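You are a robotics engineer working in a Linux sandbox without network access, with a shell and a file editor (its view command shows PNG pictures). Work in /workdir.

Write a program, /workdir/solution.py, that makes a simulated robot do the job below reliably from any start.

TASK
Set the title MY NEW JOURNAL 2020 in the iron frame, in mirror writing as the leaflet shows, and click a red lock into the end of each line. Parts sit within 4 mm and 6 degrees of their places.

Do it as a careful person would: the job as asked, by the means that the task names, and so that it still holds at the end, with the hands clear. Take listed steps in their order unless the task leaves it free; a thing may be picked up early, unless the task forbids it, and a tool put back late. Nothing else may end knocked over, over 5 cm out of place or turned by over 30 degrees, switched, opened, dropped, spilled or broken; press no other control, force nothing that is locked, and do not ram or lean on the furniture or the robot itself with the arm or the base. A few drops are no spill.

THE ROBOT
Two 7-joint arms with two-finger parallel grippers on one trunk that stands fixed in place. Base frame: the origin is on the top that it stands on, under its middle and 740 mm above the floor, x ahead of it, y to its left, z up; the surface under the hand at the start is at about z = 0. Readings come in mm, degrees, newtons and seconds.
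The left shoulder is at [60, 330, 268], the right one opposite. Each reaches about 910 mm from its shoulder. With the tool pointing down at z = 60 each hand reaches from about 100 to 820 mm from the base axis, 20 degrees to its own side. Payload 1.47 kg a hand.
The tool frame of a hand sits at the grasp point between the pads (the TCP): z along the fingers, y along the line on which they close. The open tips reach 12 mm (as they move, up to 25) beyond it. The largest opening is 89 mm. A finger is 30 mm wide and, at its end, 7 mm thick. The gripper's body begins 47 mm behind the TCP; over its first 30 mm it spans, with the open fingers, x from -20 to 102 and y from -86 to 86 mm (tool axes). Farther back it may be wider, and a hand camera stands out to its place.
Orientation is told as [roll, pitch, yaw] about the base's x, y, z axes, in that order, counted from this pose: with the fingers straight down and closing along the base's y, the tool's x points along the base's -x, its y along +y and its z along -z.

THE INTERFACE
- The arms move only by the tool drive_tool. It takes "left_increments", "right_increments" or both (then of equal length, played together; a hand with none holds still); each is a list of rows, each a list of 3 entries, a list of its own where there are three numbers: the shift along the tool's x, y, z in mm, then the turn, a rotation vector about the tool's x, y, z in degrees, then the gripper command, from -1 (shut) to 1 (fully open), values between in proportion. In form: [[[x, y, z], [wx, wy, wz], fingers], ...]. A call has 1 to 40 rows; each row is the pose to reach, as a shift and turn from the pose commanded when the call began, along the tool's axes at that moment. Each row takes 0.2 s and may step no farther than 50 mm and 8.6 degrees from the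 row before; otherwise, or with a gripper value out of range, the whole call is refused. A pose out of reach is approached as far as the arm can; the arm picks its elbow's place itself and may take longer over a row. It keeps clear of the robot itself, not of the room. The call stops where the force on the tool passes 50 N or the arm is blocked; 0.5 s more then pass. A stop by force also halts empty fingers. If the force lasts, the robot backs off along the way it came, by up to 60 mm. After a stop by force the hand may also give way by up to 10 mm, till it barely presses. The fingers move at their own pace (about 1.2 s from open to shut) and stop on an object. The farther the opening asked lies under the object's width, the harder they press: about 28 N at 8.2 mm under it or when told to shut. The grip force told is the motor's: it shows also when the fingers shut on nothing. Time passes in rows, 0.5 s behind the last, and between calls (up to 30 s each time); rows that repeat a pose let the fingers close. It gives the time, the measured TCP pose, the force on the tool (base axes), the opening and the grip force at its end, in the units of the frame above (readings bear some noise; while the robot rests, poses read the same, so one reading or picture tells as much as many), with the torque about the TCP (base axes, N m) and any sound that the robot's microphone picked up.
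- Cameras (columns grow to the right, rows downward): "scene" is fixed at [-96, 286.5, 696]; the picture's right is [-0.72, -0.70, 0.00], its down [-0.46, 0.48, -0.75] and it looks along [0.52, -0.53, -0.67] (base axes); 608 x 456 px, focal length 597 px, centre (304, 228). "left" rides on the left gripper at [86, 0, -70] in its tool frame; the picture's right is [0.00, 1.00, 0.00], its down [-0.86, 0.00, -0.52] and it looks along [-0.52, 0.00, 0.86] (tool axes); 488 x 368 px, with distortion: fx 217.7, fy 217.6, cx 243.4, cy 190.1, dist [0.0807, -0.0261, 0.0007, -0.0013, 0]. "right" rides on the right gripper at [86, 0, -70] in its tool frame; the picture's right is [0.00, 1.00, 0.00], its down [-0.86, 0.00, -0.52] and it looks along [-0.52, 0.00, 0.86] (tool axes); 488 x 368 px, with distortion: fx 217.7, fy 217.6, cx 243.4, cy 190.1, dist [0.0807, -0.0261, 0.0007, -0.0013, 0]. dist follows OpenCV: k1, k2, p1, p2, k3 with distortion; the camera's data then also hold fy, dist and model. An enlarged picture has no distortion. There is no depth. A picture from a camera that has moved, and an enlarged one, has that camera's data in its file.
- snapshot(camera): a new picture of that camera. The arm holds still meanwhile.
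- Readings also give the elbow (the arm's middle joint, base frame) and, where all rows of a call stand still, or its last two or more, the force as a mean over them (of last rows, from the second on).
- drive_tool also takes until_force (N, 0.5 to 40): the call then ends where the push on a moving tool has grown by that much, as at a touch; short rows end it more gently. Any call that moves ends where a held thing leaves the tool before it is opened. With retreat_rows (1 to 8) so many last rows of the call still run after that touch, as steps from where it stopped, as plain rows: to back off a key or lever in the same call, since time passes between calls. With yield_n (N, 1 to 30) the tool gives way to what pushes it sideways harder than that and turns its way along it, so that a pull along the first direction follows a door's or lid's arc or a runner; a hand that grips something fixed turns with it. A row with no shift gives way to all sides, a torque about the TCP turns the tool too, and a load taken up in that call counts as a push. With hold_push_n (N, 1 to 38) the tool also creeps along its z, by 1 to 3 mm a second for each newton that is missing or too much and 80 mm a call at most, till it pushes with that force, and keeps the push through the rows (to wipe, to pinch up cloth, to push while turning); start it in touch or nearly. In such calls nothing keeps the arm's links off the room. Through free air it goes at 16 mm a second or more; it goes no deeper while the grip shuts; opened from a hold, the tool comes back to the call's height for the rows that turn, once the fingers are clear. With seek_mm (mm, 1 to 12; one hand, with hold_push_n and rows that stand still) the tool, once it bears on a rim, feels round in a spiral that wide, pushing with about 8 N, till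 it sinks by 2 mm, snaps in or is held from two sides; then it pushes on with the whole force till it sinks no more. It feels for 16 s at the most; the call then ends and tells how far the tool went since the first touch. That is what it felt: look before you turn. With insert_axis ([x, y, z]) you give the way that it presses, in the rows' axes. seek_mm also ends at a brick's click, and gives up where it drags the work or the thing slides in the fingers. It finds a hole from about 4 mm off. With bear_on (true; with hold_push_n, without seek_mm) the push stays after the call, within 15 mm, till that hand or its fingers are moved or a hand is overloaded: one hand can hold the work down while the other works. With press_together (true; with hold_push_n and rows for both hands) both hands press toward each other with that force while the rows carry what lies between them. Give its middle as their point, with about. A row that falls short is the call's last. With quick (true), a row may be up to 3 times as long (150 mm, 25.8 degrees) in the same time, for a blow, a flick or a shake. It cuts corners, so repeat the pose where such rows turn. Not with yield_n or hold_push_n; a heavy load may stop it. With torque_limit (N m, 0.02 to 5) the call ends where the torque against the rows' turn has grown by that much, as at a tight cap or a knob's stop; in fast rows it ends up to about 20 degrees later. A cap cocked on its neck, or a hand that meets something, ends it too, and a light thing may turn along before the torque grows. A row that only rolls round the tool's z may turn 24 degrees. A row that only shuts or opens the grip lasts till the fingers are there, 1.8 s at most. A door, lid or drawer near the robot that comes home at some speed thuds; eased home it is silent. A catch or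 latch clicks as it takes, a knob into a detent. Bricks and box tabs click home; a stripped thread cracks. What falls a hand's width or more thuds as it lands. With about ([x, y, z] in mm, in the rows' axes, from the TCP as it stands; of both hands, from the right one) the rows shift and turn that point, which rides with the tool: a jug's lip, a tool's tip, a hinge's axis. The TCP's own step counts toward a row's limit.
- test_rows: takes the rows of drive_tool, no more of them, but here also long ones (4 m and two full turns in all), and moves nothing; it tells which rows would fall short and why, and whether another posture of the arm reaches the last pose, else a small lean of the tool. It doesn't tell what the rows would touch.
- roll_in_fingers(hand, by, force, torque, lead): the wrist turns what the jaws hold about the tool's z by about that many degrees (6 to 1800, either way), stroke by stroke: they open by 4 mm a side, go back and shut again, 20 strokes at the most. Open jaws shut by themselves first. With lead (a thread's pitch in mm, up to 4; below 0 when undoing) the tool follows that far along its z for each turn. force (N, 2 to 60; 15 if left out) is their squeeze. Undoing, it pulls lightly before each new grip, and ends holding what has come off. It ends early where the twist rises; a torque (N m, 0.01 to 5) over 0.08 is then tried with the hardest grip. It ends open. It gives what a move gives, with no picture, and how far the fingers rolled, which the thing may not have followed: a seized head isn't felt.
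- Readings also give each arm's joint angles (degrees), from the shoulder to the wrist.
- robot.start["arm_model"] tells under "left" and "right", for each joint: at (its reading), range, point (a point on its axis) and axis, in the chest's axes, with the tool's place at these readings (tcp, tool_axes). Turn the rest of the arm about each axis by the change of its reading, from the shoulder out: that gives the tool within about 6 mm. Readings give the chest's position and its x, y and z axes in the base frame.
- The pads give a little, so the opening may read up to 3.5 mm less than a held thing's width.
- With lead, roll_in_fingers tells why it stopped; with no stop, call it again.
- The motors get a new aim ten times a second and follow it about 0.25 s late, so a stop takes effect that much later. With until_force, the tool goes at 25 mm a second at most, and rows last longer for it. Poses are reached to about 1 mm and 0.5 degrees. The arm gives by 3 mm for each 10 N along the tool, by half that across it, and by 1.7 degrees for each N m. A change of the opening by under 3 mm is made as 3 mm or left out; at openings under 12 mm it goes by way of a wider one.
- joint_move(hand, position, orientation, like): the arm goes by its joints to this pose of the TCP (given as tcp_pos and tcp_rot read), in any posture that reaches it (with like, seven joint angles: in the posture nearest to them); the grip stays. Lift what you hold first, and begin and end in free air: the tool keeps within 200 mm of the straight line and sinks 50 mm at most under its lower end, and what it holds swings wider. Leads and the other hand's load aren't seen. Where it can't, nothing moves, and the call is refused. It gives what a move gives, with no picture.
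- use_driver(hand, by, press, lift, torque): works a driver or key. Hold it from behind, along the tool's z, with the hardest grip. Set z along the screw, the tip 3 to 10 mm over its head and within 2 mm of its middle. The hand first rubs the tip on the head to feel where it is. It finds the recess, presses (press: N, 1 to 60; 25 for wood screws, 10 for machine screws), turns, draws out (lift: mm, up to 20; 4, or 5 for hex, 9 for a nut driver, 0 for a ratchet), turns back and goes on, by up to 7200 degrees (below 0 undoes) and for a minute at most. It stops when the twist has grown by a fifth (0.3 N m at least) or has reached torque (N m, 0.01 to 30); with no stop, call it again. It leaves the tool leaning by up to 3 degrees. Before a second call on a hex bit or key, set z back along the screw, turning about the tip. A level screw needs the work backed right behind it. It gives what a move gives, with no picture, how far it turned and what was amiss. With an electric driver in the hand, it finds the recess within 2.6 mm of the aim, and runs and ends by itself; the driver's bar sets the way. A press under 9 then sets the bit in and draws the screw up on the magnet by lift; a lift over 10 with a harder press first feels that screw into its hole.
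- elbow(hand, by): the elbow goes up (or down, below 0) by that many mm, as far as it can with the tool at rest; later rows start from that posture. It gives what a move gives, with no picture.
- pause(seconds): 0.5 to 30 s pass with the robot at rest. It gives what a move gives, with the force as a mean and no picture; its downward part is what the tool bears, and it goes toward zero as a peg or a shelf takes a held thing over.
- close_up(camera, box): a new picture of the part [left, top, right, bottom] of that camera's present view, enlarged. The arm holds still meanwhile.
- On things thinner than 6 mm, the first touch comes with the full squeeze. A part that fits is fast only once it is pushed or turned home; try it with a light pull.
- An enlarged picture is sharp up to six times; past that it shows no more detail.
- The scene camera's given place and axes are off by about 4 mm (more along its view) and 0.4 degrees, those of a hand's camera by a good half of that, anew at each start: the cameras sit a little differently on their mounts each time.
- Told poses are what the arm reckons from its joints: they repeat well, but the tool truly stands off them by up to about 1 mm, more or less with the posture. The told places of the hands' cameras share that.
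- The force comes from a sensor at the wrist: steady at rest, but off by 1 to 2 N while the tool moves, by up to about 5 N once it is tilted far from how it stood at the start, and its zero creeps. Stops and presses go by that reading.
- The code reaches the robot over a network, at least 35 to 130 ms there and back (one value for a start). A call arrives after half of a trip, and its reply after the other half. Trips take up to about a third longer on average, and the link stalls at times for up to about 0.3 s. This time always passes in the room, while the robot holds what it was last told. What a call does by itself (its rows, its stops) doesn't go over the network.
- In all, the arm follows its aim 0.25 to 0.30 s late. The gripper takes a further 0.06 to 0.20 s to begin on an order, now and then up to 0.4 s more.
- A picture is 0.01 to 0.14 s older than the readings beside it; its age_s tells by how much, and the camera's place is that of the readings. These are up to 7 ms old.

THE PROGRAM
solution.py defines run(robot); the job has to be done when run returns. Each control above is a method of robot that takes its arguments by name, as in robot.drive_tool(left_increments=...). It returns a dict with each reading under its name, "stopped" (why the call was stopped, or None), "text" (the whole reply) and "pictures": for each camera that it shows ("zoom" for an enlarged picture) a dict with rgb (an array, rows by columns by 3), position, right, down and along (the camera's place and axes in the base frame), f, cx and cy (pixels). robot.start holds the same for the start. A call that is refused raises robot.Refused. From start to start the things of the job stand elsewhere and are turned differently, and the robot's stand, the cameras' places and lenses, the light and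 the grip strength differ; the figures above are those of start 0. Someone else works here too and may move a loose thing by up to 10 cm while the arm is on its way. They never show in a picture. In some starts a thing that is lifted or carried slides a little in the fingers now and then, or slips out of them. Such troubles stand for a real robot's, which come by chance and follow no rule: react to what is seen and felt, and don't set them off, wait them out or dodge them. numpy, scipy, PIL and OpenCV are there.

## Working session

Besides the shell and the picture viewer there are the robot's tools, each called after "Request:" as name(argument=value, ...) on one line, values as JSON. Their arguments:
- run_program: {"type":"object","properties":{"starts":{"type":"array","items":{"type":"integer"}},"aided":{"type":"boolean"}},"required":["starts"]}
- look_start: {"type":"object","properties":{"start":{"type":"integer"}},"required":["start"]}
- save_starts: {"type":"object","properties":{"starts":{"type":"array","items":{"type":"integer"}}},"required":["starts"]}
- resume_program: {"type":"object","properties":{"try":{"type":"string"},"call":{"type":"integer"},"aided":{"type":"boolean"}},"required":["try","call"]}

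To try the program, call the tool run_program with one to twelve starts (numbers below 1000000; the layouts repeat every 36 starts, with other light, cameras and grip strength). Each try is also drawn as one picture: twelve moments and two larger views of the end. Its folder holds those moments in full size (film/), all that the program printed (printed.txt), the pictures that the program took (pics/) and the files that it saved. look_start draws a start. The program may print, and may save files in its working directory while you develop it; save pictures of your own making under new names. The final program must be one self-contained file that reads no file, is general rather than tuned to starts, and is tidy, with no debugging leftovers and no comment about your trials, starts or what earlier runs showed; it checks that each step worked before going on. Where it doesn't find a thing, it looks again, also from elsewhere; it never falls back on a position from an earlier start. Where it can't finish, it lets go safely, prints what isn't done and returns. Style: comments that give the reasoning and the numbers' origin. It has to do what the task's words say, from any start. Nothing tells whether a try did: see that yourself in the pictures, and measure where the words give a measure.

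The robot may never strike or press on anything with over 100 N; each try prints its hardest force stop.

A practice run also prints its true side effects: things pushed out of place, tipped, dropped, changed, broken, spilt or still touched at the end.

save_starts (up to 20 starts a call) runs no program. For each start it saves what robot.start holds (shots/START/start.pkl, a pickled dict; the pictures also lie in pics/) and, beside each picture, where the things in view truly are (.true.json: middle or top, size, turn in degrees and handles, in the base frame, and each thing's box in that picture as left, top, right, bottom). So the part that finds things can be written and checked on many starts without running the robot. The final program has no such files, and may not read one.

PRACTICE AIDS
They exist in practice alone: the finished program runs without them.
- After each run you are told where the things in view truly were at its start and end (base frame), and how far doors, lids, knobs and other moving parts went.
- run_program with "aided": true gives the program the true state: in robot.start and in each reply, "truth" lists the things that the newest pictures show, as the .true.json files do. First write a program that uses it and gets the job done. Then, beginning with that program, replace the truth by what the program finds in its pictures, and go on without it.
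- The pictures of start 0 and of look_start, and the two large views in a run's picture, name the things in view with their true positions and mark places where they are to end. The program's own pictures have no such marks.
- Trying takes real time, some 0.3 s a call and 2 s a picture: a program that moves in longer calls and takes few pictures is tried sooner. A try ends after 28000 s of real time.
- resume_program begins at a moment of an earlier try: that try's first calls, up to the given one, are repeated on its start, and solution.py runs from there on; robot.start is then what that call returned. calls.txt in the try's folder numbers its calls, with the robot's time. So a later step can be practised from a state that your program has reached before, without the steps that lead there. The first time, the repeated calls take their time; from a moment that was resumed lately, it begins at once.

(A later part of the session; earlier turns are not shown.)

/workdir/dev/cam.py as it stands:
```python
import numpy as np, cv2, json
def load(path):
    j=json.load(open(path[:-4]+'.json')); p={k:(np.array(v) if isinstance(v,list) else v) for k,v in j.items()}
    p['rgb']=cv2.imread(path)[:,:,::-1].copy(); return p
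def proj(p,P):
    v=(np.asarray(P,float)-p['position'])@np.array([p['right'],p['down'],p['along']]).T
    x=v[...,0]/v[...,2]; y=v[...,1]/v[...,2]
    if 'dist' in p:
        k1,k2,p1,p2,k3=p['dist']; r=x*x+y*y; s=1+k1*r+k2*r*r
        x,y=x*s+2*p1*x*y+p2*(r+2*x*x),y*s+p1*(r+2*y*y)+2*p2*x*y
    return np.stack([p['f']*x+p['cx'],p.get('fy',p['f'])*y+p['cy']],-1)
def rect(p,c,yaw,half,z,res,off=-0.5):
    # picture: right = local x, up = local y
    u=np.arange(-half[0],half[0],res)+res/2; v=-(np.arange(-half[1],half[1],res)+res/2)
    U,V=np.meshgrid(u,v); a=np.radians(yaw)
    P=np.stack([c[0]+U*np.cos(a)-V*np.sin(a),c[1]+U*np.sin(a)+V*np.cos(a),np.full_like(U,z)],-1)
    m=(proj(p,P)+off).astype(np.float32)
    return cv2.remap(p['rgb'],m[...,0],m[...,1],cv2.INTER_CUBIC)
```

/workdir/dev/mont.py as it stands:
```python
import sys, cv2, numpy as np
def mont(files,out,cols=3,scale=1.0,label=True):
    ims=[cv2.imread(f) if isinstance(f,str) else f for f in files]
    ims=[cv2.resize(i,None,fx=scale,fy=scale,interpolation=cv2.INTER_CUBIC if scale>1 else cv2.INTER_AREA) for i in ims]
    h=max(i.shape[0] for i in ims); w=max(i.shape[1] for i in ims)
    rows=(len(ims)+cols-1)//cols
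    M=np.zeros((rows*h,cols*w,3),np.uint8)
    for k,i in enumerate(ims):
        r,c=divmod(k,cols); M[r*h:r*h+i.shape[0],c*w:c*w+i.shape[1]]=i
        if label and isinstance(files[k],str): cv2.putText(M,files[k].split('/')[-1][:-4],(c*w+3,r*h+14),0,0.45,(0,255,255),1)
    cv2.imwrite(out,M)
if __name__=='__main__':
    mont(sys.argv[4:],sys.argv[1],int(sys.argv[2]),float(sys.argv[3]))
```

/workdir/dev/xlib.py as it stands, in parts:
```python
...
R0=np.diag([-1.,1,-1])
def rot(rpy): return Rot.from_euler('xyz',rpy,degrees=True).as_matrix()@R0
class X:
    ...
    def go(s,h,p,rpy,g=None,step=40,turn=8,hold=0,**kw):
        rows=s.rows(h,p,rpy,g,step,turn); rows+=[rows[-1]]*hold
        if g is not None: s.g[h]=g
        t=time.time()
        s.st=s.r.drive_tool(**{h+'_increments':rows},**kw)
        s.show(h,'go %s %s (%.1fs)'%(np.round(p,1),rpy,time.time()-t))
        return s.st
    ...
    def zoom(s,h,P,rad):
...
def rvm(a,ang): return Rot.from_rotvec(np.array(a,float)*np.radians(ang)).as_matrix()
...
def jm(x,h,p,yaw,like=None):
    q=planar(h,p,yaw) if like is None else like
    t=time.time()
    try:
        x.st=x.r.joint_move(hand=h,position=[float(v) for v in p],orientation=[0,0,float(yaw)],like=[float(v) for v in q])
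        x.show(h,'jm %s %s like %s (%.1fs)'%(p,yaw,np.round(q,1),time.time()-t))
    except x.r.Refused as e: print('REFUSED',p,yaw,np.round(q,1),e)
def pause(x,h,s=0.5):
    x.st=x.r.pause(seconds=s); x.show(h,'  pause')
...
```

View /workdir/v/a.png

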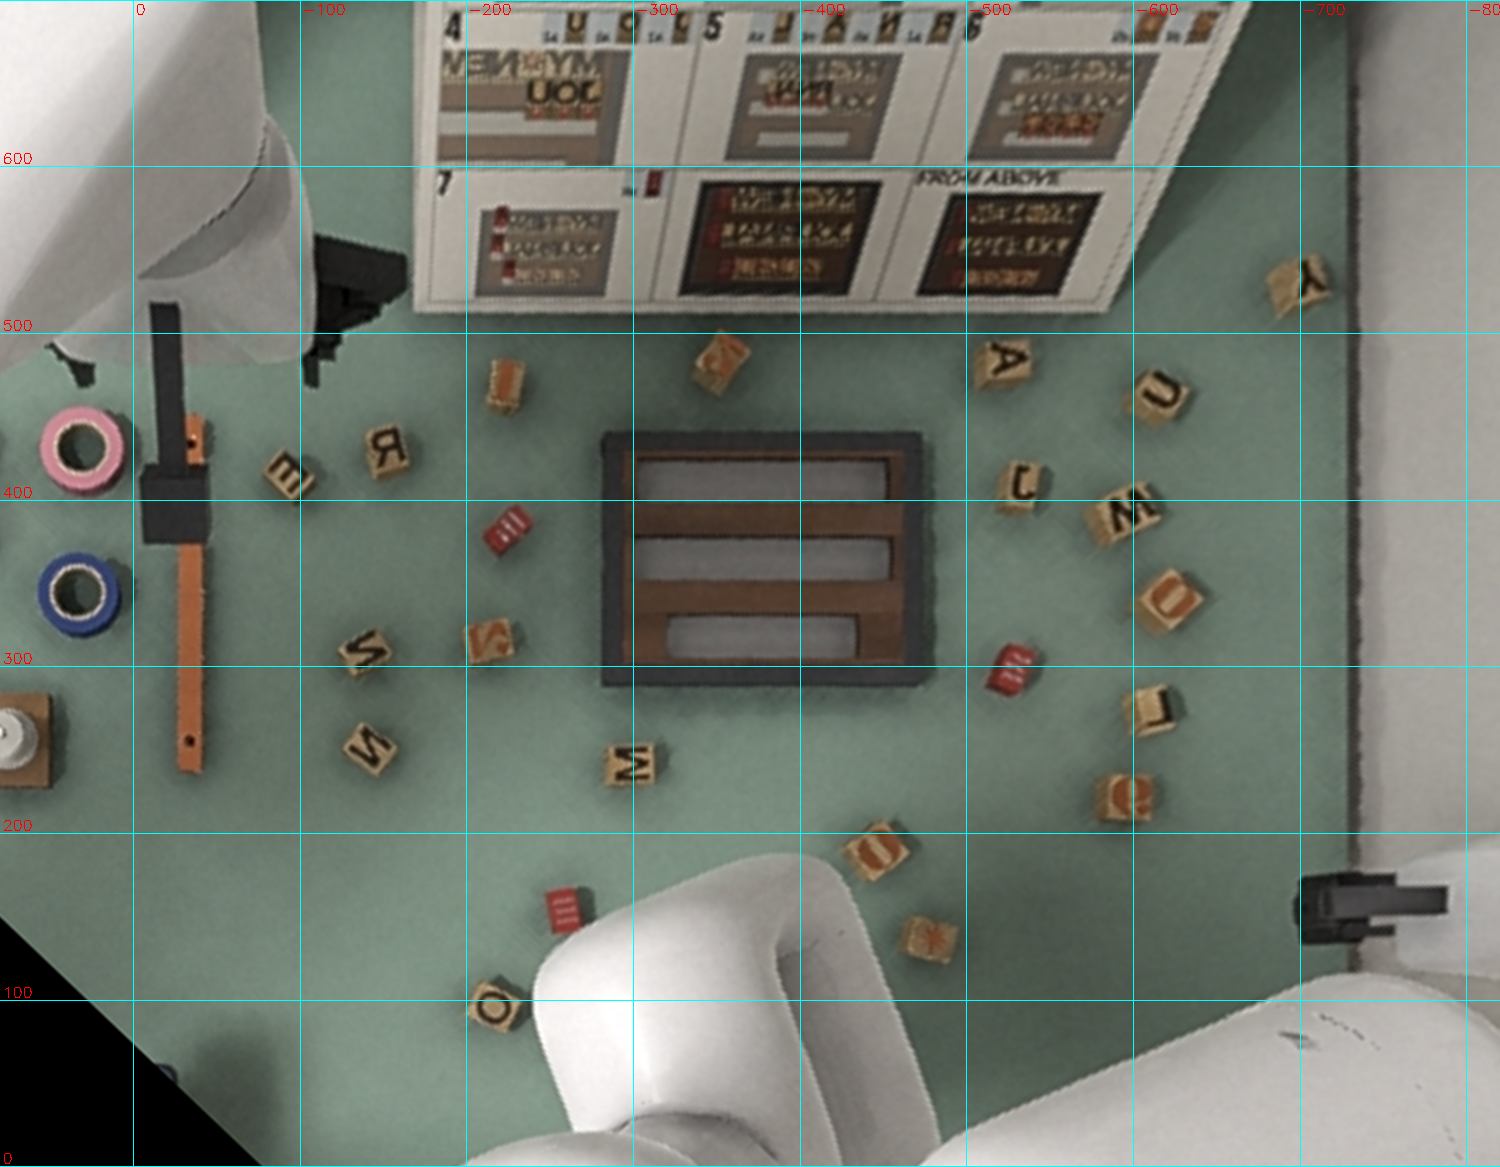

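```bash
cd /workdir; cat dev/xlib.py > solution.py; cat >> solution.py <<'EOF'
B={'M':(250,-290),'Y':(541,-693),'*':(146,-470),'N':(318,-131),'E':(424,-85),'W':(403,-587),'J':(418,-524),'O':(104,-208),'U':(473,-607),'R':(439,-143),'n':(260,-134),'A':(493,-515),'L':(284,-603),'2':(494,-345),'0':(199,-438),'z':(324,-205),'K':(393,-217),'1':(477,-216),'9':(228,-588),'o':(347,-613)}
def run(robot):
    x=X(robot); h='right'
    jm(x,'left',[330,400,300],180)
    log={}
    for n in 'L9oWUYAJ2K1REznNM0*':
        b=np.array(B[n],float); d=b-[60,-330]; r=np.hypot(*d); u=d/r; az=np.degrees(np.arctan2(u[1],u[0]))
        # camera nearly above the block, on the far side where reach allows
        if r>330: p=b-u*95; yaw=az+180; z=75 if n not in 'YA21U' else 120
        else: p=b+u*max(95,255-r); yaw=az+15; z=110
        if n in 'nN': p=b-u*60; yaw=az+180; z=90
        jm(x,h,[round(p[0]),round(p[1]),z+50],round(yaw)); x.go(h,[p[0],p[1],z],[0,0,round(yaw)]); pause(x,h)
        print('BLOCK',n); x.zoom(h,[b[0],b[1],15],24)
        x.go(h,[p[0],p[1],z+50],[0,0,round(yaw)])
    x.g[h]=-0.05
    jm(x,h,[420,-150,250],90)
    for yaw in (45,90,135,180,225,270,315):
        jm(x,h,[420,-150,250],yaw); x.go(h,[420,-150,250],[0,0,yaw],hold=4); pause(x,h)
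        print('SIL'); robot.close_up(camera='scene',box=[60,150,300,330])
EOF
python3 - <<'EOF'
import sys; sys.path.insert(0,'/workdir/dev')
from cam import *
def ray(p,u,v): 
    d=p['right']*(u-p['cx'])/p['f']+p['down']*(v-p['cy'])/p['f']+p['along']; return d
def onz(p,u,v,z):
    d=ray(p,u,v); return p['position']+d*(z-p['position'][2])/d[2]
p=load('/workdir/shots/9/pics/000_scene.png')
print('table edge',onz(p,490,375,0),onz(p,465,150,0),'floor/skirt',onz(p,416,382,-740),onz(p,424,455,-740))
p=load('/workdir/runs/003_start4/pics/002_zoom.png')
# leaflet corners in the stitched picture
bl=onz(p,527,1095,0); br=onz(p,1195,527,0); print('foot',bl,br)
for (u,v),y in (((80,582),bl[1]),):
    d=ray(p,u,v); print('top left',p['position']+d*(y-p['position'][1])/d[1])
d=ray(p,985,0); print('right edge',p['position']+d*(br[1]-p['position'][1])/d[1])
print('table corner',onz(p,1128,112,0), 'back foot of stand',onz(p,258,815,0))
EOF
```

```text
table edge [-113.05845268 -477.51934353    0.        ] [ 428.87358497 -479.37462687    0.        ] floor/skirt [-226.30446608 -481.79724076 -740.        ] [-486.65090415 -489.21973795 -740.        ]
foot [ 520.55880983 -174.09526969    0.        ] [ 521.30792762 -592.84934184    0.        ]
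top left [ 749.63800541 -174.09526969  159.31239891]
right edge [ 659.13842078 -592.84934184  232.90676797]
table corner [ 719.42291259 -739.38309632    0.        ] back foot of stand [ 712.29162679 -170.94994247    0.        ]
```

Request:
run_program(starts=[4])

```text
start 4: the program ran to its end; ended at 138 s after 125 calls; force stops 0; side effects: none; picture: runs/008_start4/film.png
truly, at the start (base frame, mm): iron type frame middle [375.0, -370.0, 9.0], turned -90.0 degrees; letter m block middle [250.0, -290.0, 12.0], turned 2.0 degrees; letter y block middle [541.0, -693.0, 12.0], turned 106.0 degrees; star block middle [146.0, -470.0, 12.0], turned -14.0 degrees; letter n block middle [318.0, -131.0, 12.0], turned -150.0 degrees; letter e block middle [424.0, -85.0, 12.0], turned -45.0 degrees; letter w block middle [403.0, -587.0, 12.0], turned 116.0 degrees; letter j block middle [418.0, -524.0, 12.0], turned -99.0 degrees; letter o block middle [104.0, -208.0, 12.0], turned 153.0 degrees; letter u block middle [473.0, -607.0, 12.0], turned -31.0 degrees; letter r block middle [439.0, -143.0, 12.0], turned -74.0 degrees; letter n block middle [260.0, -134.0, 12.0], turned 145.0 degrees; letter a block middle [493.0, -515.0, 12.0], turned -176.0 degrees; letter l block middle [284.0, -603.0, 12.0], turned -77.0 degrees; figure two block middle [494.0, -345.0, 12.0], turned 56.0 degrees; figure nought block middle [199.0, -438.0, 12.0], turned -53.0 degrees
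truly, at the end (base frame, mm): iron type frame middle [375.0, -370.0, 9.0], turned -90.0 degrees; letter m block middle [250.0, -290.0, 12.0], turned 2.0 degrees; letter y block middle [541.0, -693.0, 12.0], turned 106.0 degrees; letter n block middle [318.0, -131.0, 12.0], turned -150.0 degrees; letter e block middle [424.0, -85.0, 12.0], turned -45.0 degrees; letter w block middle [403.0, -587.0, 12.0], turned 116.0 degrees; letter j block middle [418.0, -524.0, 12.0], turned -99.0 degrees; letter o block middle [104.0, -208.0, 12.0], turned 153.0 degrees; letter u block middle [473.0, -607.0, 12.0], turned -31.0 degrees; letter r block middle [439.0, -143.0, 12.0], turned -74.0 degrees; letter n block middle [260.0, -134.0, 12.0], turned 145.0 degrees; letter a block middle [493.0, -515.0, 12.0], turned -176.0 degrees; letter l block middle [284.0, -603.0, 12.0], turned -77.0 degrees; figure two block middle [494.0, -345.0, 12.0], turned 56.0 degrees; figure nought block middle [199.0, -438.0, 12.0], turned -53.0 degrees; figure two block middle [324.0, -205.0, 12.0], turned -168.0 degrees
 127.5, -0.1, 66.1, 71.8] stop None []
SIL
jm [420, -150, 250] 180 like [ 26.6 -13.6   0.  127.6   0.   66.   26.6] (0.8s) t 122.3 [420.2, -149.9, 249.7] [0.1, 0.0, -179.7] F [-0.1, -0.3, 0.2] T [0.04, -0.01, 0.0] w 42.2 0.1 q [27.0, -13.5, -0.3, 127.5, -0.2, 66.1, 26.5] stop None []
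go [ 420 -150  250] [0, 0, 180] (0.7s) t 123.9 [420.2, -150.1, 249.7] [0.1, 0.0, 179.7] F [-0.1, 0.0, 0.1] T [-0.01, -0.02, 0.0] w 42.2 0.0 q [26.9, -13.5, -0.3, 127.5, -0.2, 66.1, 27.0] stop None []
  pause t 124.9 [420.2, -150.1, 249.7] [0.1, 0.0, 179.7] F [0.0, -0.2, 0.2] T [0.03, 0.01, 0.0] w 42.2 0.1 q [26.9, -13.5, -0.3, 127.5, -0.2, 66.1, 27.0] stop None []
SIL
jm [420, -150, 250] 225 like [ 26.6 -13.6   0.  127.6   0.   66.  -18.4] (0.8s) t 126.7 [420.2, -150.1, 250.3] [0.2, -0.1, -135.0] F [-0.1, -0.1, 0.2] T [0.0, -0.02, 0.0] w 42.2 0.1 q [25.9, -13.6, 0.7, 127.5, 0.0, 66.1, -18.4] stop None []
go [ 420 -150  250] [0, 0, 225] (0.7s) t 128.3 [420.0, -150.1, 249.2] [-0.4, -0.1, -135.1] F [0.0, 0.0, 0.2] T [-0.01, 0.0, 0.0] w 42.2 0.1 q [25.9, -13.4, 0.5, 127.5, 0.4, 66.2, -18.7] stop None []
  pause t 129.4 [420.0, -150.1, 249.2] [-0.4, -0.1, -135.1] F [-0.2, 0.0, 0.2] T [-0.01, -0.04, 0.0] w 42.2 0.0 q [25.9, -13.4, 0.5, 127.5, 0.4, 66.2, -18.7] stop None []
SIL
jm [420, -150, 250] 270 like [ 26.6 -13.6   0.  127.6   0.   66.  -63.4] (0.7s) t 131.1 [420.1, -150.1, 249.8] [0.0, 0.1, -89.9] F [-0.1, -0.1, 0.2] T [0.01, -0.01, 0.0] w 42.2 0.0 q [26.2, -13.7, 0.2, 127.7, 0.1, 65.9, -63.6] stop None []
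go [ 420 -150  250] [0, 0, 270] (0.7s) t 132.7 [419.9, -149.9, 249.7] [0.0, 0.1, -90.0] F [-0.1, -0.1, 0.1] T [0.0, -0.02, 0.0] w 42.2 0.1 q [26.3, -13.7, 0.2, 127.7, 0.1, 66.0, -63.5] stop None []
  pause t 133.8 [419.9, -149.9, 249.7] [0.0, 0.1, -90.0] F [-0.1, 0.0, 0.3] T [-0.01, -0.02, 0.0] w 42.2 0.0 q [26.3, -13.7, 0.2, 127.7, 0.1, 66.0, -63.5] stop None []
SIL
jm [420, -150, 250] 315 like [  26.6  -13.6    0.   127.6    0.    66.  -108.4] (0.8s) t 135.5 [420.1, -150.1, 249.6] [0.0, 0.0, -45.0] F [-0.2, 0.0, 0.3] T [0.01, -0.03, 0.0] w 42.2 0.0 q [27.3, -13.6, -0.7, 127.6, -0.2, 66.0, -108.3] stop None []
go [ 420 -150  250] [0, 0, 315] (0.7s) t 137.1 [420.1, -150.5, 250.8] [0.0, 0.0, -45.2] F [0.1, 0.0, 0.2] T [-0.01, 0.02, 0.0] w 42.2 0.0 q [27.3, -13.7, -0.7, 127.5, -0.2, 66.2, -108.2] stop None []
  pause t 138.2 [420.1, -150.5, 250.8] [0.0, 0.0, -45.2] F [0.0, 0.0, 0.1] T [0.0, 0.0, 0.0] w 42.2 0.2 q [27.3, -13.7, -0.7, 127.5, -0.2, 66.2, -108.2] stop None []
SIL
```

```bash
cd /workdir; grep -c REFUSED runs/008_start4/printed.txt; grep REFUSED runs/008_start4/printed.txt; fs=$(ls runs/008_start4/pics/*zoom.png); python3 dev/mont.py v/a.png 5 0.75 $(echo "$fs" | head -19); python3 dev/mont.py v/b.png 3 0.9 $(echo "$fs" | tail -7 | head -6)
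```

```text
0
```

View /workdir/v/a.png

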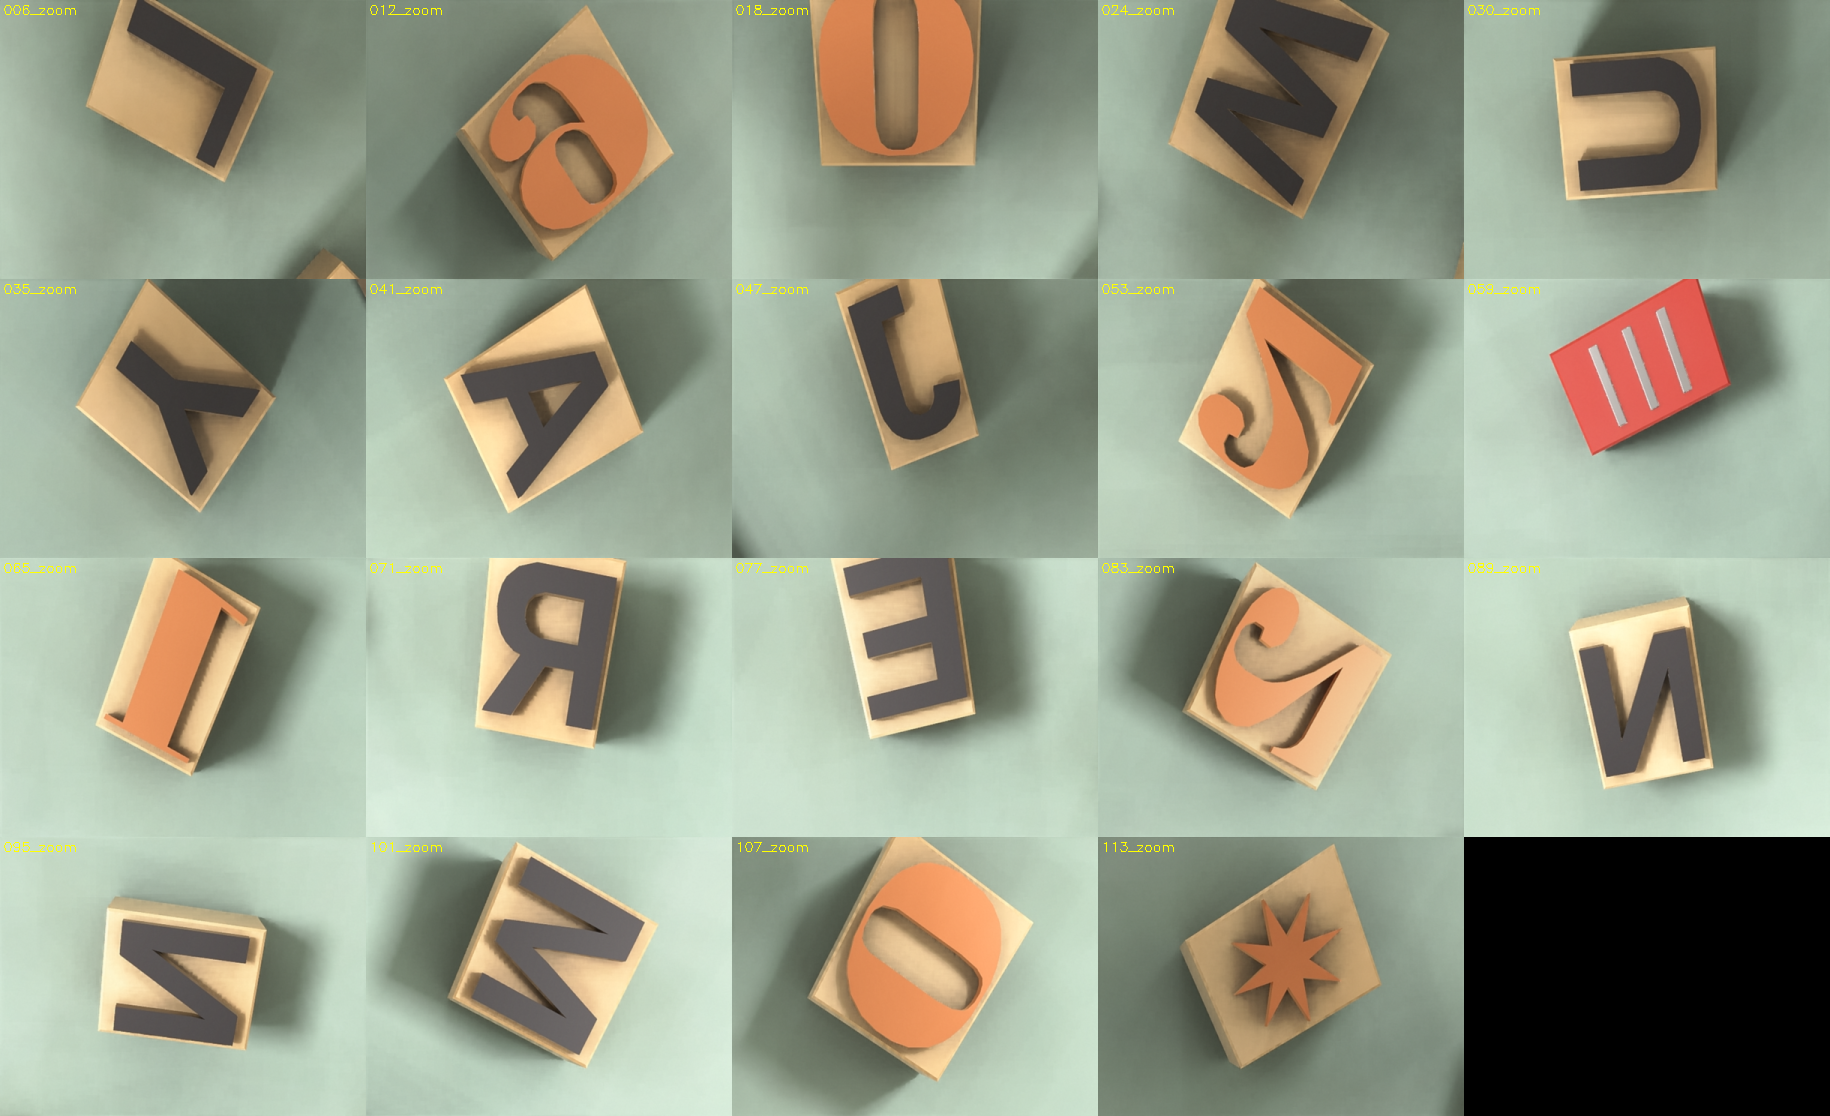

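View /workdir/v/b.png

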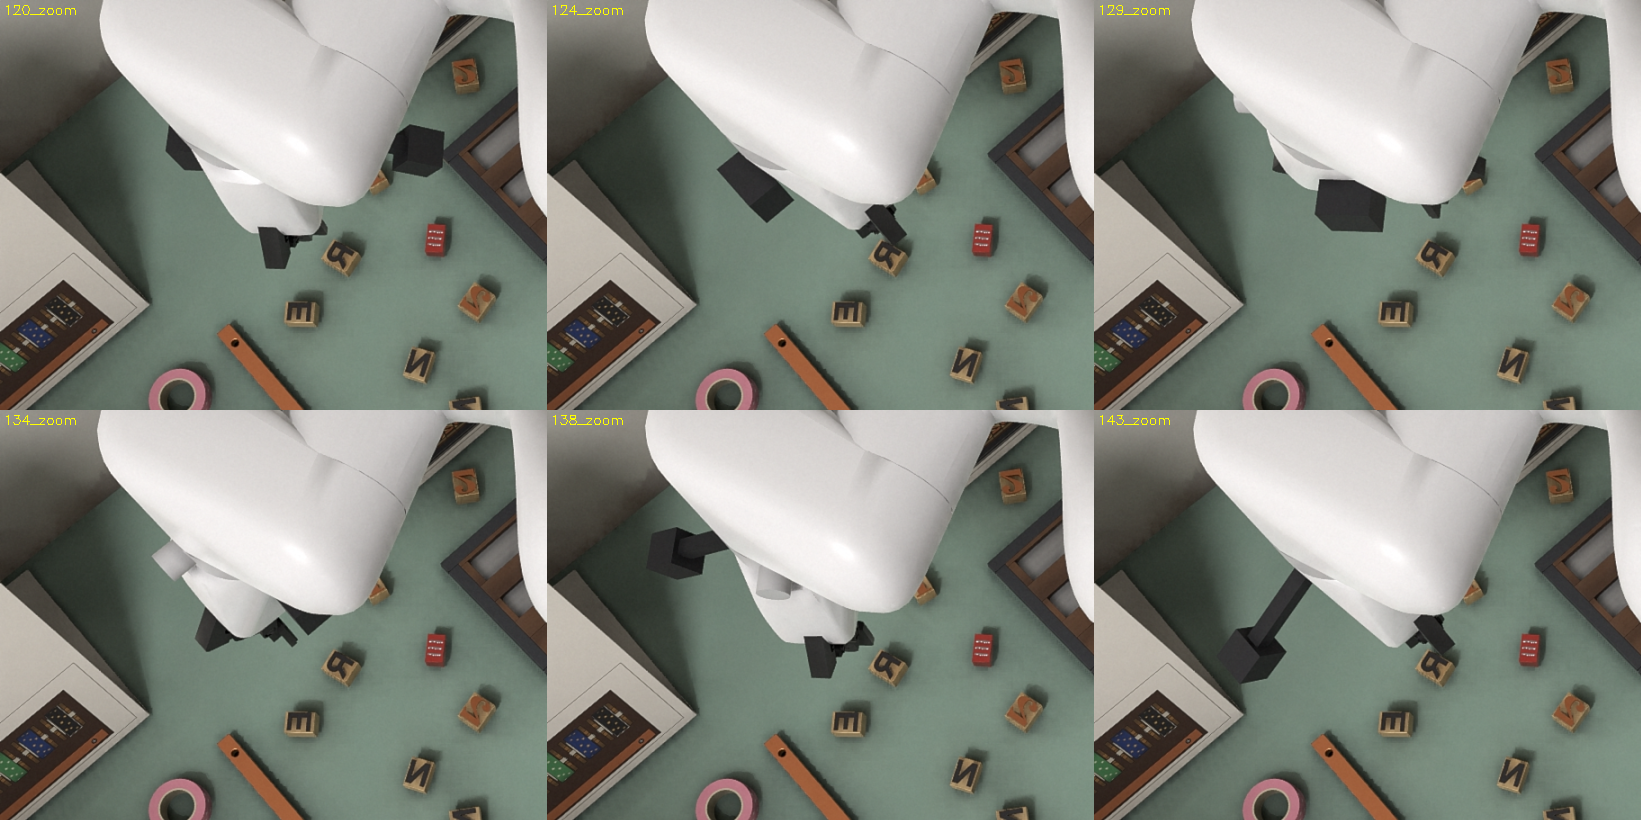

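```bash
cd /workdir; python3 - <<'EOF'
import sys; sys.path.insert(0,'dev')
from cam import *; from mont import mont
ims=[]
for s in range(18):
    p=load(f'shots/{s}/pics/000_scene.png')
    fr=json.load(open(f'shots/{s}/pics/000_scene.true.json'))['things'][0]
    im=rect(p,[350,-300],-90,[600,450],0,2.6)[:,:,::-1].copy()
    for x in range(0,801,200):
        v=int((800-x)/2.6); cv2.line(im,(0,v),(1500,v),(255,255,0),1)
    for y in range(-800,301,200):
        u=int((300-y)/2.6); cv2.line(im,(u,0),(u,1200),(255,255,0),1); cv2.putText(im,str(y),(u+2,14),0,0.4,(0,0,255),1)
    cv2.putText(im,str(s),(5,40),0,0.8,(0,0,255),2)
    ims.append(im)
mont(ims[:16],'v/a.png',4)
EOF
```

```text
(no output)
```

View /workdir/v/a.png

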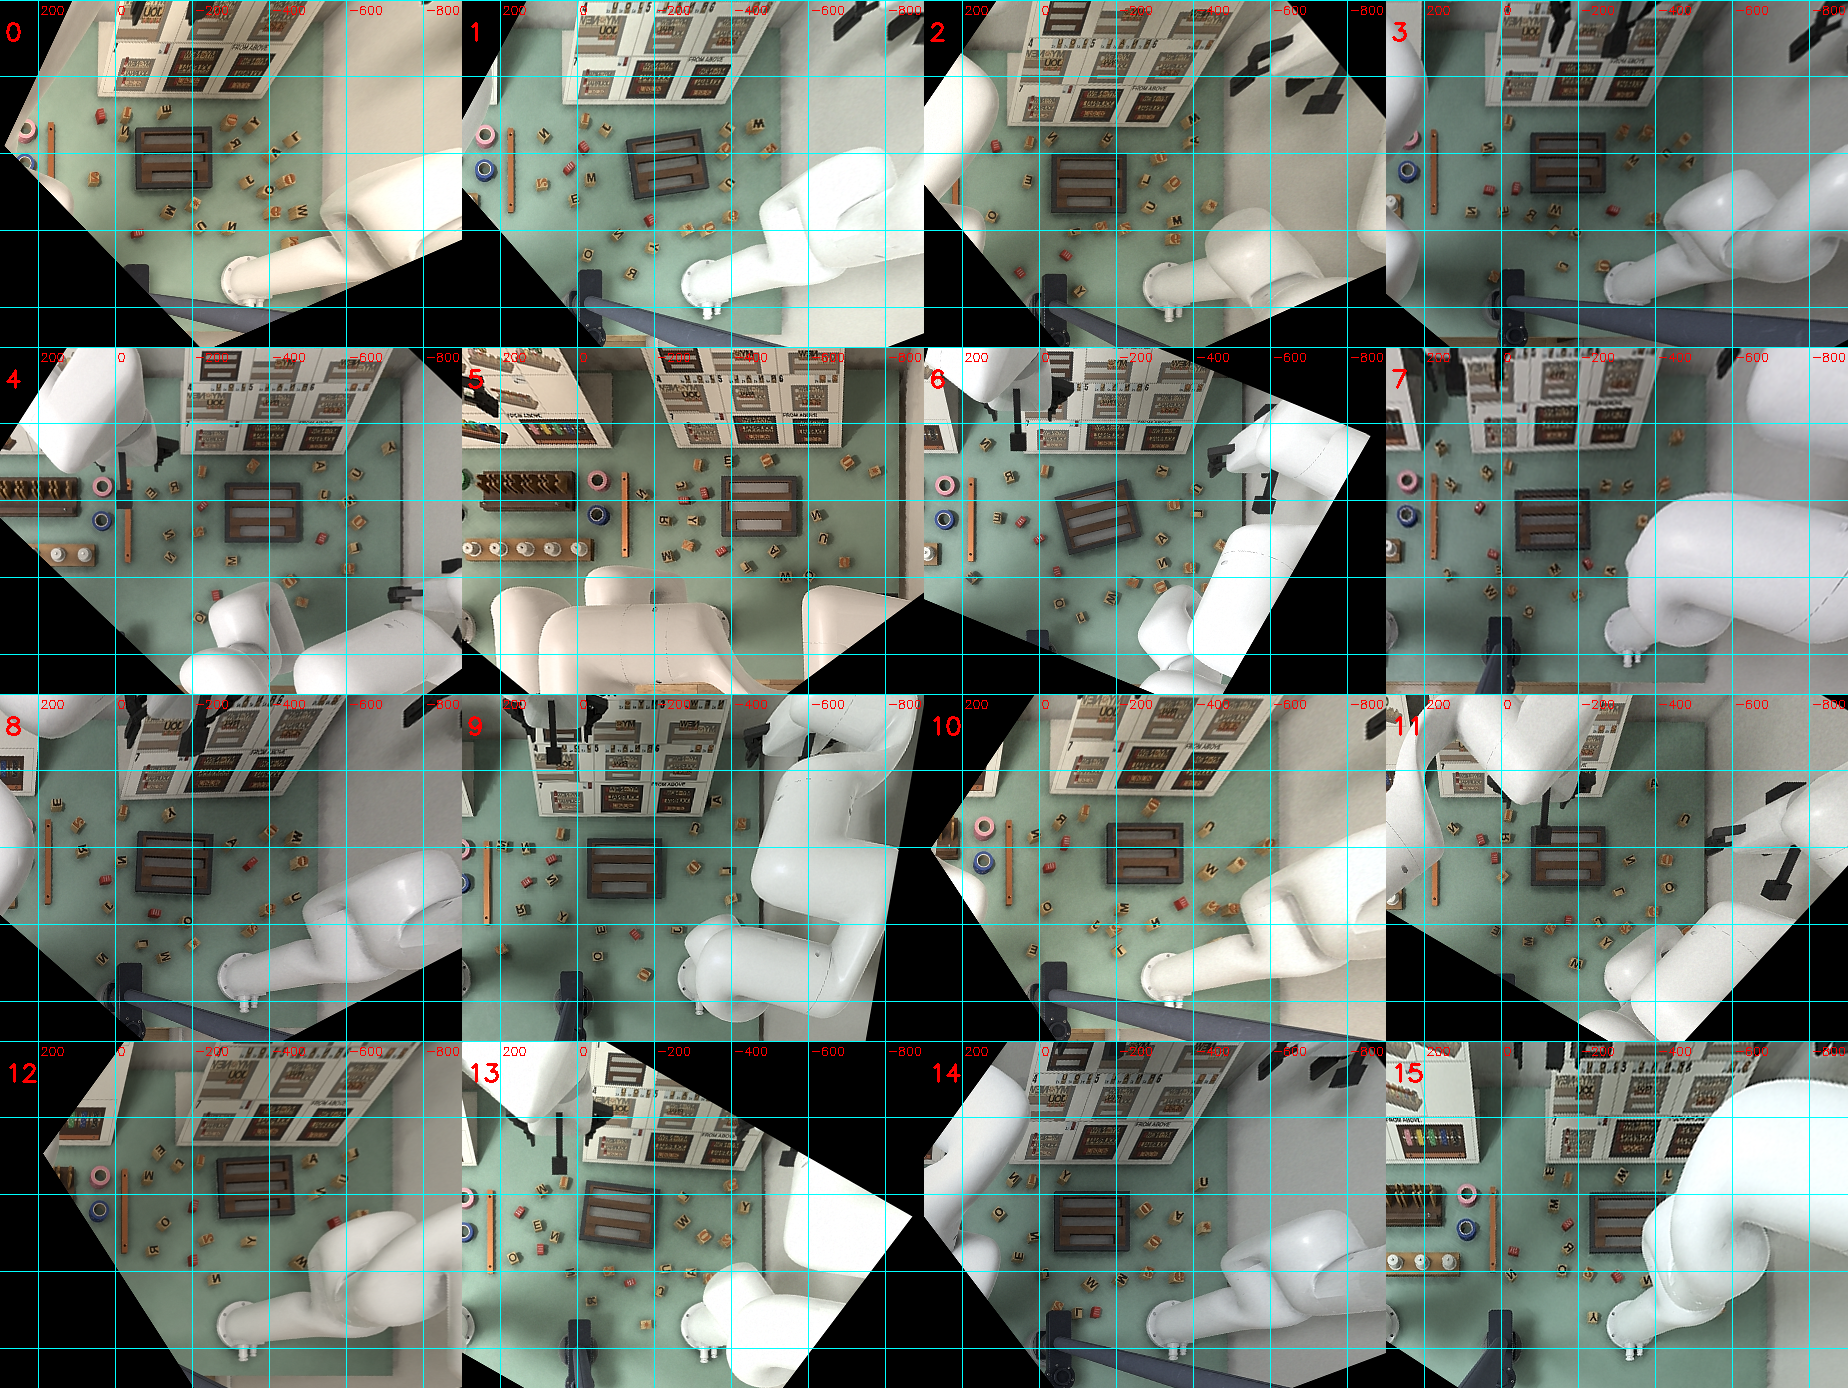

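```bash
cd /workdir; cat dev/xlib.py > solution.py; cat >> solution.py <<'EOF'
def run(robot):
    x=X(robot); h='right'; L='left'
    jm(x,L,[380,150,330],-90)
    R=rvm([1,0,0],-59)@rot([0,0,-90]); rpy=Rot.from_matrix(R@R0).as_euler('xyz',degrees=True)
    x.go(L,[380,120,330],rpy); 
    def shots(tag,P=None,rad=0):
        pause(x,h); print('SHOT',tag,x.st['right_joint angles'])
        if P is None: robot.snapshot(camera=L)
        else: x.zoom(L,P,rad)
    x.g[h]=-0.05
    jm(x,h,[380,-330,200],90); x.go(h,[380,-330,200],[0,0,90],hold=5)
    shots('a',[230,-330,330],330)
    shots('g90',[380,-330,300],150)
    jm(x,h,[380,-330,200],180); shots('g180',[380,-330,300],150)
    jm(x,h,[380,-330,200],270); shots('g270',[380,-330,300],150)
    x.go(h,[380,-330,200],[0,0,270],g=1,hold=5); shots('g270open',[380,-330,300],150)
    x.go(L,[200,200,380],rpy)
    jm(x,h,[330,-600,150],150); shots('b',[150,-400,350],350)
    jm(x,h,[120,-700,150],100); shots('c',[100,-400,350],350)
    jm(x,h,[400,-330,150],180); shots('c',[200,-330,350],350)
    jm(x,h,[230,-100,150],220); shots('d',[120,-280,350],330)
    jm(x,h,[380,-330,200],180)
    x.go(L,[420,120,330],rpy); x.go(L,[500,0,200],rpy); jm(x,h,[250,-530,200],180); shots('leaf',[620,-270,150],220)
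EOF
```

```text
(no output)
```

Request:
run_program(starts=[5])

```text
start 5: the program ran to its end; ended at 50 s after 36 calls; force stops 0; side effects: none; picture: runs/009_start5/film.png
truly, at the start (base frame, mm): iron type frame middle [375.0, -470.0, 9.0], turned -90.0 degrees; letter m block middle [247.0, -236.0, 12.0], turned 103.0 degrees; letter y block middle [338.0, -303.0, 12.0], turned 176.0 degrees; star block middle [462.0, -764.0, 12.0], turned 22.0 degrees; letter n block middle [405.0, -173.0, 12.0], turned -40.0 degrees; letter e block middle [490.0, -392.0, 12.0], turned 95.0 degrees; letter w block middle [195.0, -538.0, 12.0], turned 92.0 degrees; letter j block middle [427.0, -272.0, 12.0], turned 11.0 degrees; letter o block middle [198.0, -598.0, 12.0], turned -35.0 degrees; letter u block middle [292.0, -634.0, 12.0], turned 76.0 degrees; letter r block middle [338.0, -230.0, 12.0], turned -4.0 degrees; letter n block middle [350.0, -615.0, 12.0], turned 113.0 degrees; letter a block middle [260.0, -508.0, 12.0], turned 47.0 degrees; letter l block middle [219.0, -436.0, 12.0], turned -56.0 degrees; figure two block middle [122.0, -598.0, 12.0], turned 56.0 degrees; figure nought block middle [486.0, -695.0, 12.0], turned 35.0 degrees
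truly, at the end (base frame, mm): iron type frame middle [375.0, -470.0, 9.0], turned -90.0 degrees; letter m block middle [247.0, -236.0, 12.0], turned 103.0 degrees; letter y block middle [338.0, -303.0, 12.0], turned 176.0 degrees; star block middle [462.0, -764.0, 12.0], turned 22.0 degrees; letter n block middle [405.0, -173.0, 12.0], turned -40.0 degrees; letter e block middle [490.0, -392.0, 12.0], turned 95.0 degrees; letter w block middle [195.0, -538.0, 12.0], turned 92.0 degrees; letter j block middle [427.0, -272.0, 12.0], turned 11.0 degrees; letter o block middle [198.0, -598.0, 12.0], turned -35.0 degrees; letter u block middle [292.0, -634.0, 12.0], turned 76.0 degrees; letter r block middle [338.0, -230.0, 12.0], turned -4.0 degrees; letter n block middle [350.0, -615.0, 12.0], turned 113.0 degrees; letter a block middle [260.0, -508.0, 12.0], turned 47.0 degrees; letter l block middle [219.0, -436.0, 12.0], turned -56.0 degrees; figure two block middle [122.0, -598.0, 12.0], turned 56.0 degrees; figure nought block middle [486.0, -695.0, 12.0], turned 35.0 degrees
an f, cx and cy of its own {'f': 382.1, 'cx': 293.2, 'cy': 184.3} 0.3s
jm [400, -330, 150] 180 like [  0.  -19.    0.  149.8   0.   49.2   0. ] (1.2s) t 37.2 [400.2, -329.8, 149.7] [0.1, -0.1, -180.0] F [0.0, -0.1, 0.1] T [0.02, 0.01, 0.0] w 88.8 0.1 q [-0.3, -18.9, 0.4, 149.7, 0.1, 49.2, 0.0] stop None []
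  pause t 38.3 [400.0, -329.8, 149.7] [-0.1, -0.1, 179.9] F [0.0, -0.2, 0.1] T [0.03, 0.01, 0.0] w 88.8 0.0 q [-0.4, -18.9, 0.4, 149.8, 0.2, 49.2, 0.0] stop None []
SHOT c [-0.4, -18.9, 0.4, 149.8, 0.2, 49.2, 0.0]
zoom [ 84.  72. 403. 312.] 1.58 times; it has an f, cx and cy of its own {'f': 344.6, 'cx': 242.9, 'cy': 183.9} 0.4s
jm [230, -100, 150] 220 like [ 53.5 -31.5   0.  159.2   0.   52.3  13.5] (1.0s) t 40.5 [229.2, -99.5, 150.0] [-0.1, 0.2, -140.2] F [0.3, 0.1, -0.2] T [-0.02, 0.04, 0.0] w 88.8 0.0 q [52.3, -31.7, 1.4, 159.4, 1.0, 52.0, 13.0] stop None []
  pause t 41.6 [229.7, -99.7, 150.0] [-0.2, 0.2, -140.3] F [0.3, 0.0, -0.2] T [0.0, 0.04, 0.0] w 88.8 0.0 q [52.2, -31.7, 1.3, 159.4, 1.1, 52.0, 12.9] stop None []
SHOT d [52.2, -31.7, 1.3, 159.4, 1.1, 52.0, 12.9]
zoom [ 51.  69. 377. 315.] 1.55 times; it has an f, cx and cy of its own {'f': 337.4, 'cx': 285.2, 'cy': 183.8} 0.3s
jm [380, -330, 200] 180 like [  0.  -28.    0.  148.1   0.   59.9   0. ] (0.9s) t 43.6 [380.5, -330.7, 199.7] [0.0, -0.2, -180.0] F [0.4, 0.0, 0.1] T [-0.01, 0.06, 0.0] w 88.8 0.1 q [0.1, -27.7, -0.2, 147.9, -0.1, 60.0, 0.0] stop None []
go [420 120 330] [-1.90833281e-14 -5.90000000e+01 -9.00000000e+01] (0.9s) t 45.5 [420.2, 119.9, 330.0] [-0.6, -59.1, -90.0] F [0.0, 0.4, 0.0] T [-0.04, 0.01, 0.01] w 88.8 0.0 q [42.0, -24.8, -33.3, 137.2, 51.7, 63.5, 75.4] stop None []
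go [500   0 200] [-1.90833281e-14 -5.90000000e+01 -9.00000000e+01] (0.9s) t 47.2 [501.0, 0.6, 200.5] [0.2, -59.0, -90.0] F [0.2, 0.5, -0.1] T [-0.05, 0.02, -0.01] w 88.8 0.0 q [49.9, 11.8, -31.5, 123.8, 82.5, 60.2, 54.3] stop None []
jm [250, -530, 200] 180 like [-46.5 -38.5   0.  154.9   0.   63.6 -46.5] (0.8s) t 48.9 [249.8, -530.2, 200.4] [0.1, 0.0, -179.9] F [0.1, -0.1, 0.5] T [-0.02, 0.02, 0.0] w 88.8 0.0 q [-45.3, -38.6, -1.1, 155.0, -0.8, 63.5, -45.9] stop None []
  pause t 50.1 [250.0, -530.3, 200.1] [0.2, -0.1, -179.9] F [0.3, 0.0, 0.0] T [0.0, 0.04, 0.0] w 88.8 0.1 q [-45.2, -38.5, -1.0, 155.0, -0.9, 63.5, -45.7] stop None []
SHOT leaf [-45.2, -38.5, -1.0, 155.0, -0.9, 63.5, -45.7]
zoom [143.  54. 481. 309.] 1.50 times; it has an f, cx and cy of its own {'f': 326.4, 'cx': 148.8, 'cy': 198.6} 0.4s
```

```bash
cd /workdir; d=$(ls -d runs/* | tail -1); grep -E "REFUSED|SHOT|stop stopped" $d/printed.txt | cut -c1-200; python3 dev/mont.py v/a.png 4 0.95 $d/pics/*zoom.png
```

```text
SHOT a [-1.1, -27.9, 1.1, 148.0, 0.6, 60.0, 89.7]
SHOT g90 [-1.1, -27.9, 1.1, 148.0, 0.6, 60.0, 89.7]
SHOT g180 [1.3, -28.1, -1.1, 148.1, -0.7, 60.0, 0.8]
SHOT g270 [1.4, -28.2, -1.3, 148.2, -0.6, 59.9, -89.3]
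SHOT g270open [1.3, -27.8, -1.1, 147.8, -0.9, 60.3, -89.1]
SHOT b [-42.5, -10.5, -2.5, 141.9, -0.8, 48.7, -14.4]
SHOT c [-78.5, -12.0, -2.3, 143.4, -0.6, 48.6, -0.5]
SHOT c [-0.4, -18.9, 0.4, 149.8, 0.2, 49.2, 0.0]
SHOT d [52.2, -31.7, 1.3, 159.4, 1.1, 52.0, 12.9]
SHOT leaf [-45.2, -38.5, -1.0, 155.0, -0.9, 63.5, -45.7]
```

View /workdir/v/a.png

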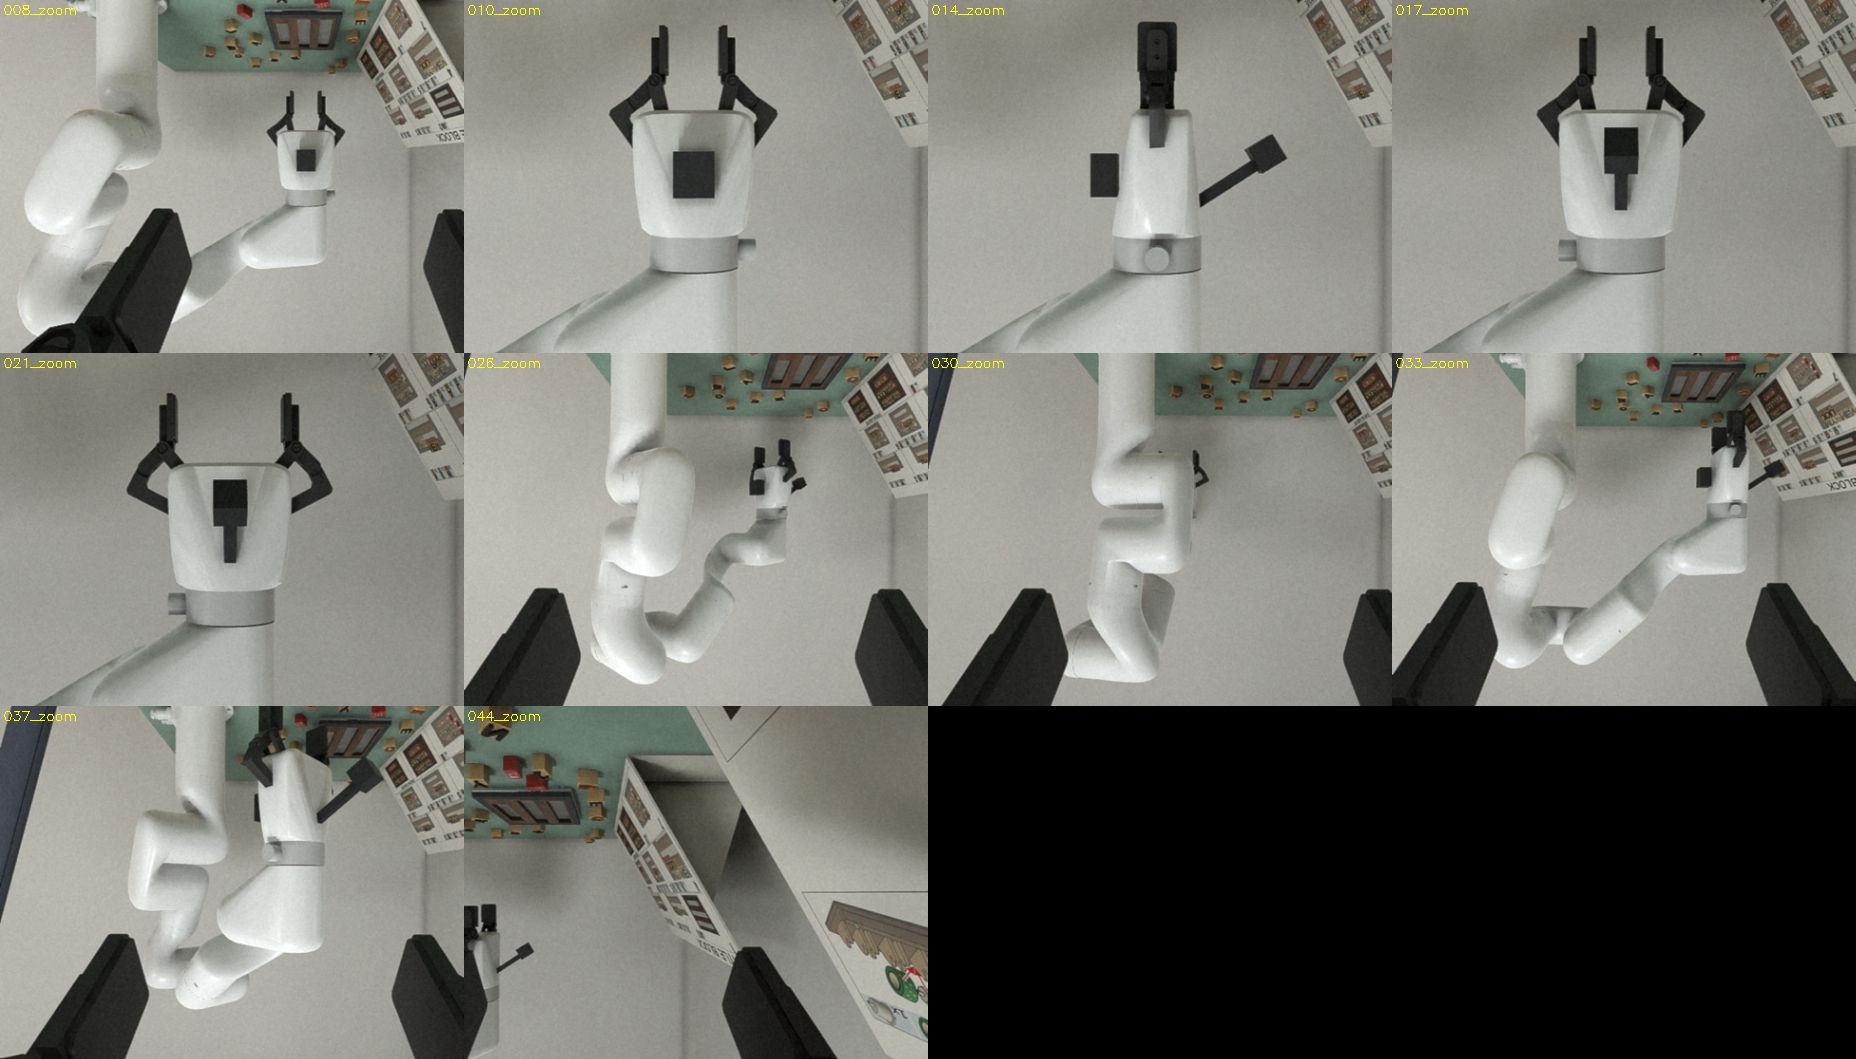

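```bash
cd /workdir; python3 - <<'EOF'
import sys; sys.path.insert(0,'dev')
from cam import *; from mont import mont
d='runs/009_start5/pics/'
def plane(p,x0,x1,z0,z1,y,res,g,ox,oz):
    X,Z=np.meshgrid(np.arange(x0,x1,res),np.arange(z1,z0,-res)); P=np.stack([X,np.full_like(X,y),Z],-1)
    m=(proj(p,P)-.5).astype(np.float32); im=cv2.remap(p['rgb'],m[...,0],m[...,1],cv2.INTER_CUBIC)[:,:,::-1].copy()
    for x in range(-600,600,g):
        u=int((x+ox-x0)/res); cv2.line(im,(u,0),(u,2000),(255,200,0),1); cv2.putText(im,str(x),(u+1,10),0,0.35,(0,0,255),1)
    for z in range(-600,800,g):
        v=int((z1-z-oz)/res); cv2.line(im,(0,v),(2000,v),(255,200,0),1); cv2.putText(im,str(z),(0,v-2),0,0.35,(0,0,255),1)
    return im
ims=[plane(load(d+f),260,500,160,440,-330,0.42,20,380,200) for f in ('010_zoom.png','014_zoom.png','021_zoom.png')]
mont(ims,'v/a.png',3)
p=load(d+'044_zoom.png')
cv2.imwrite('v/b.png',plane(p,450,800,-20,320,-262,0.6,50,0,0))
EOF
```

```text
(no output)
```

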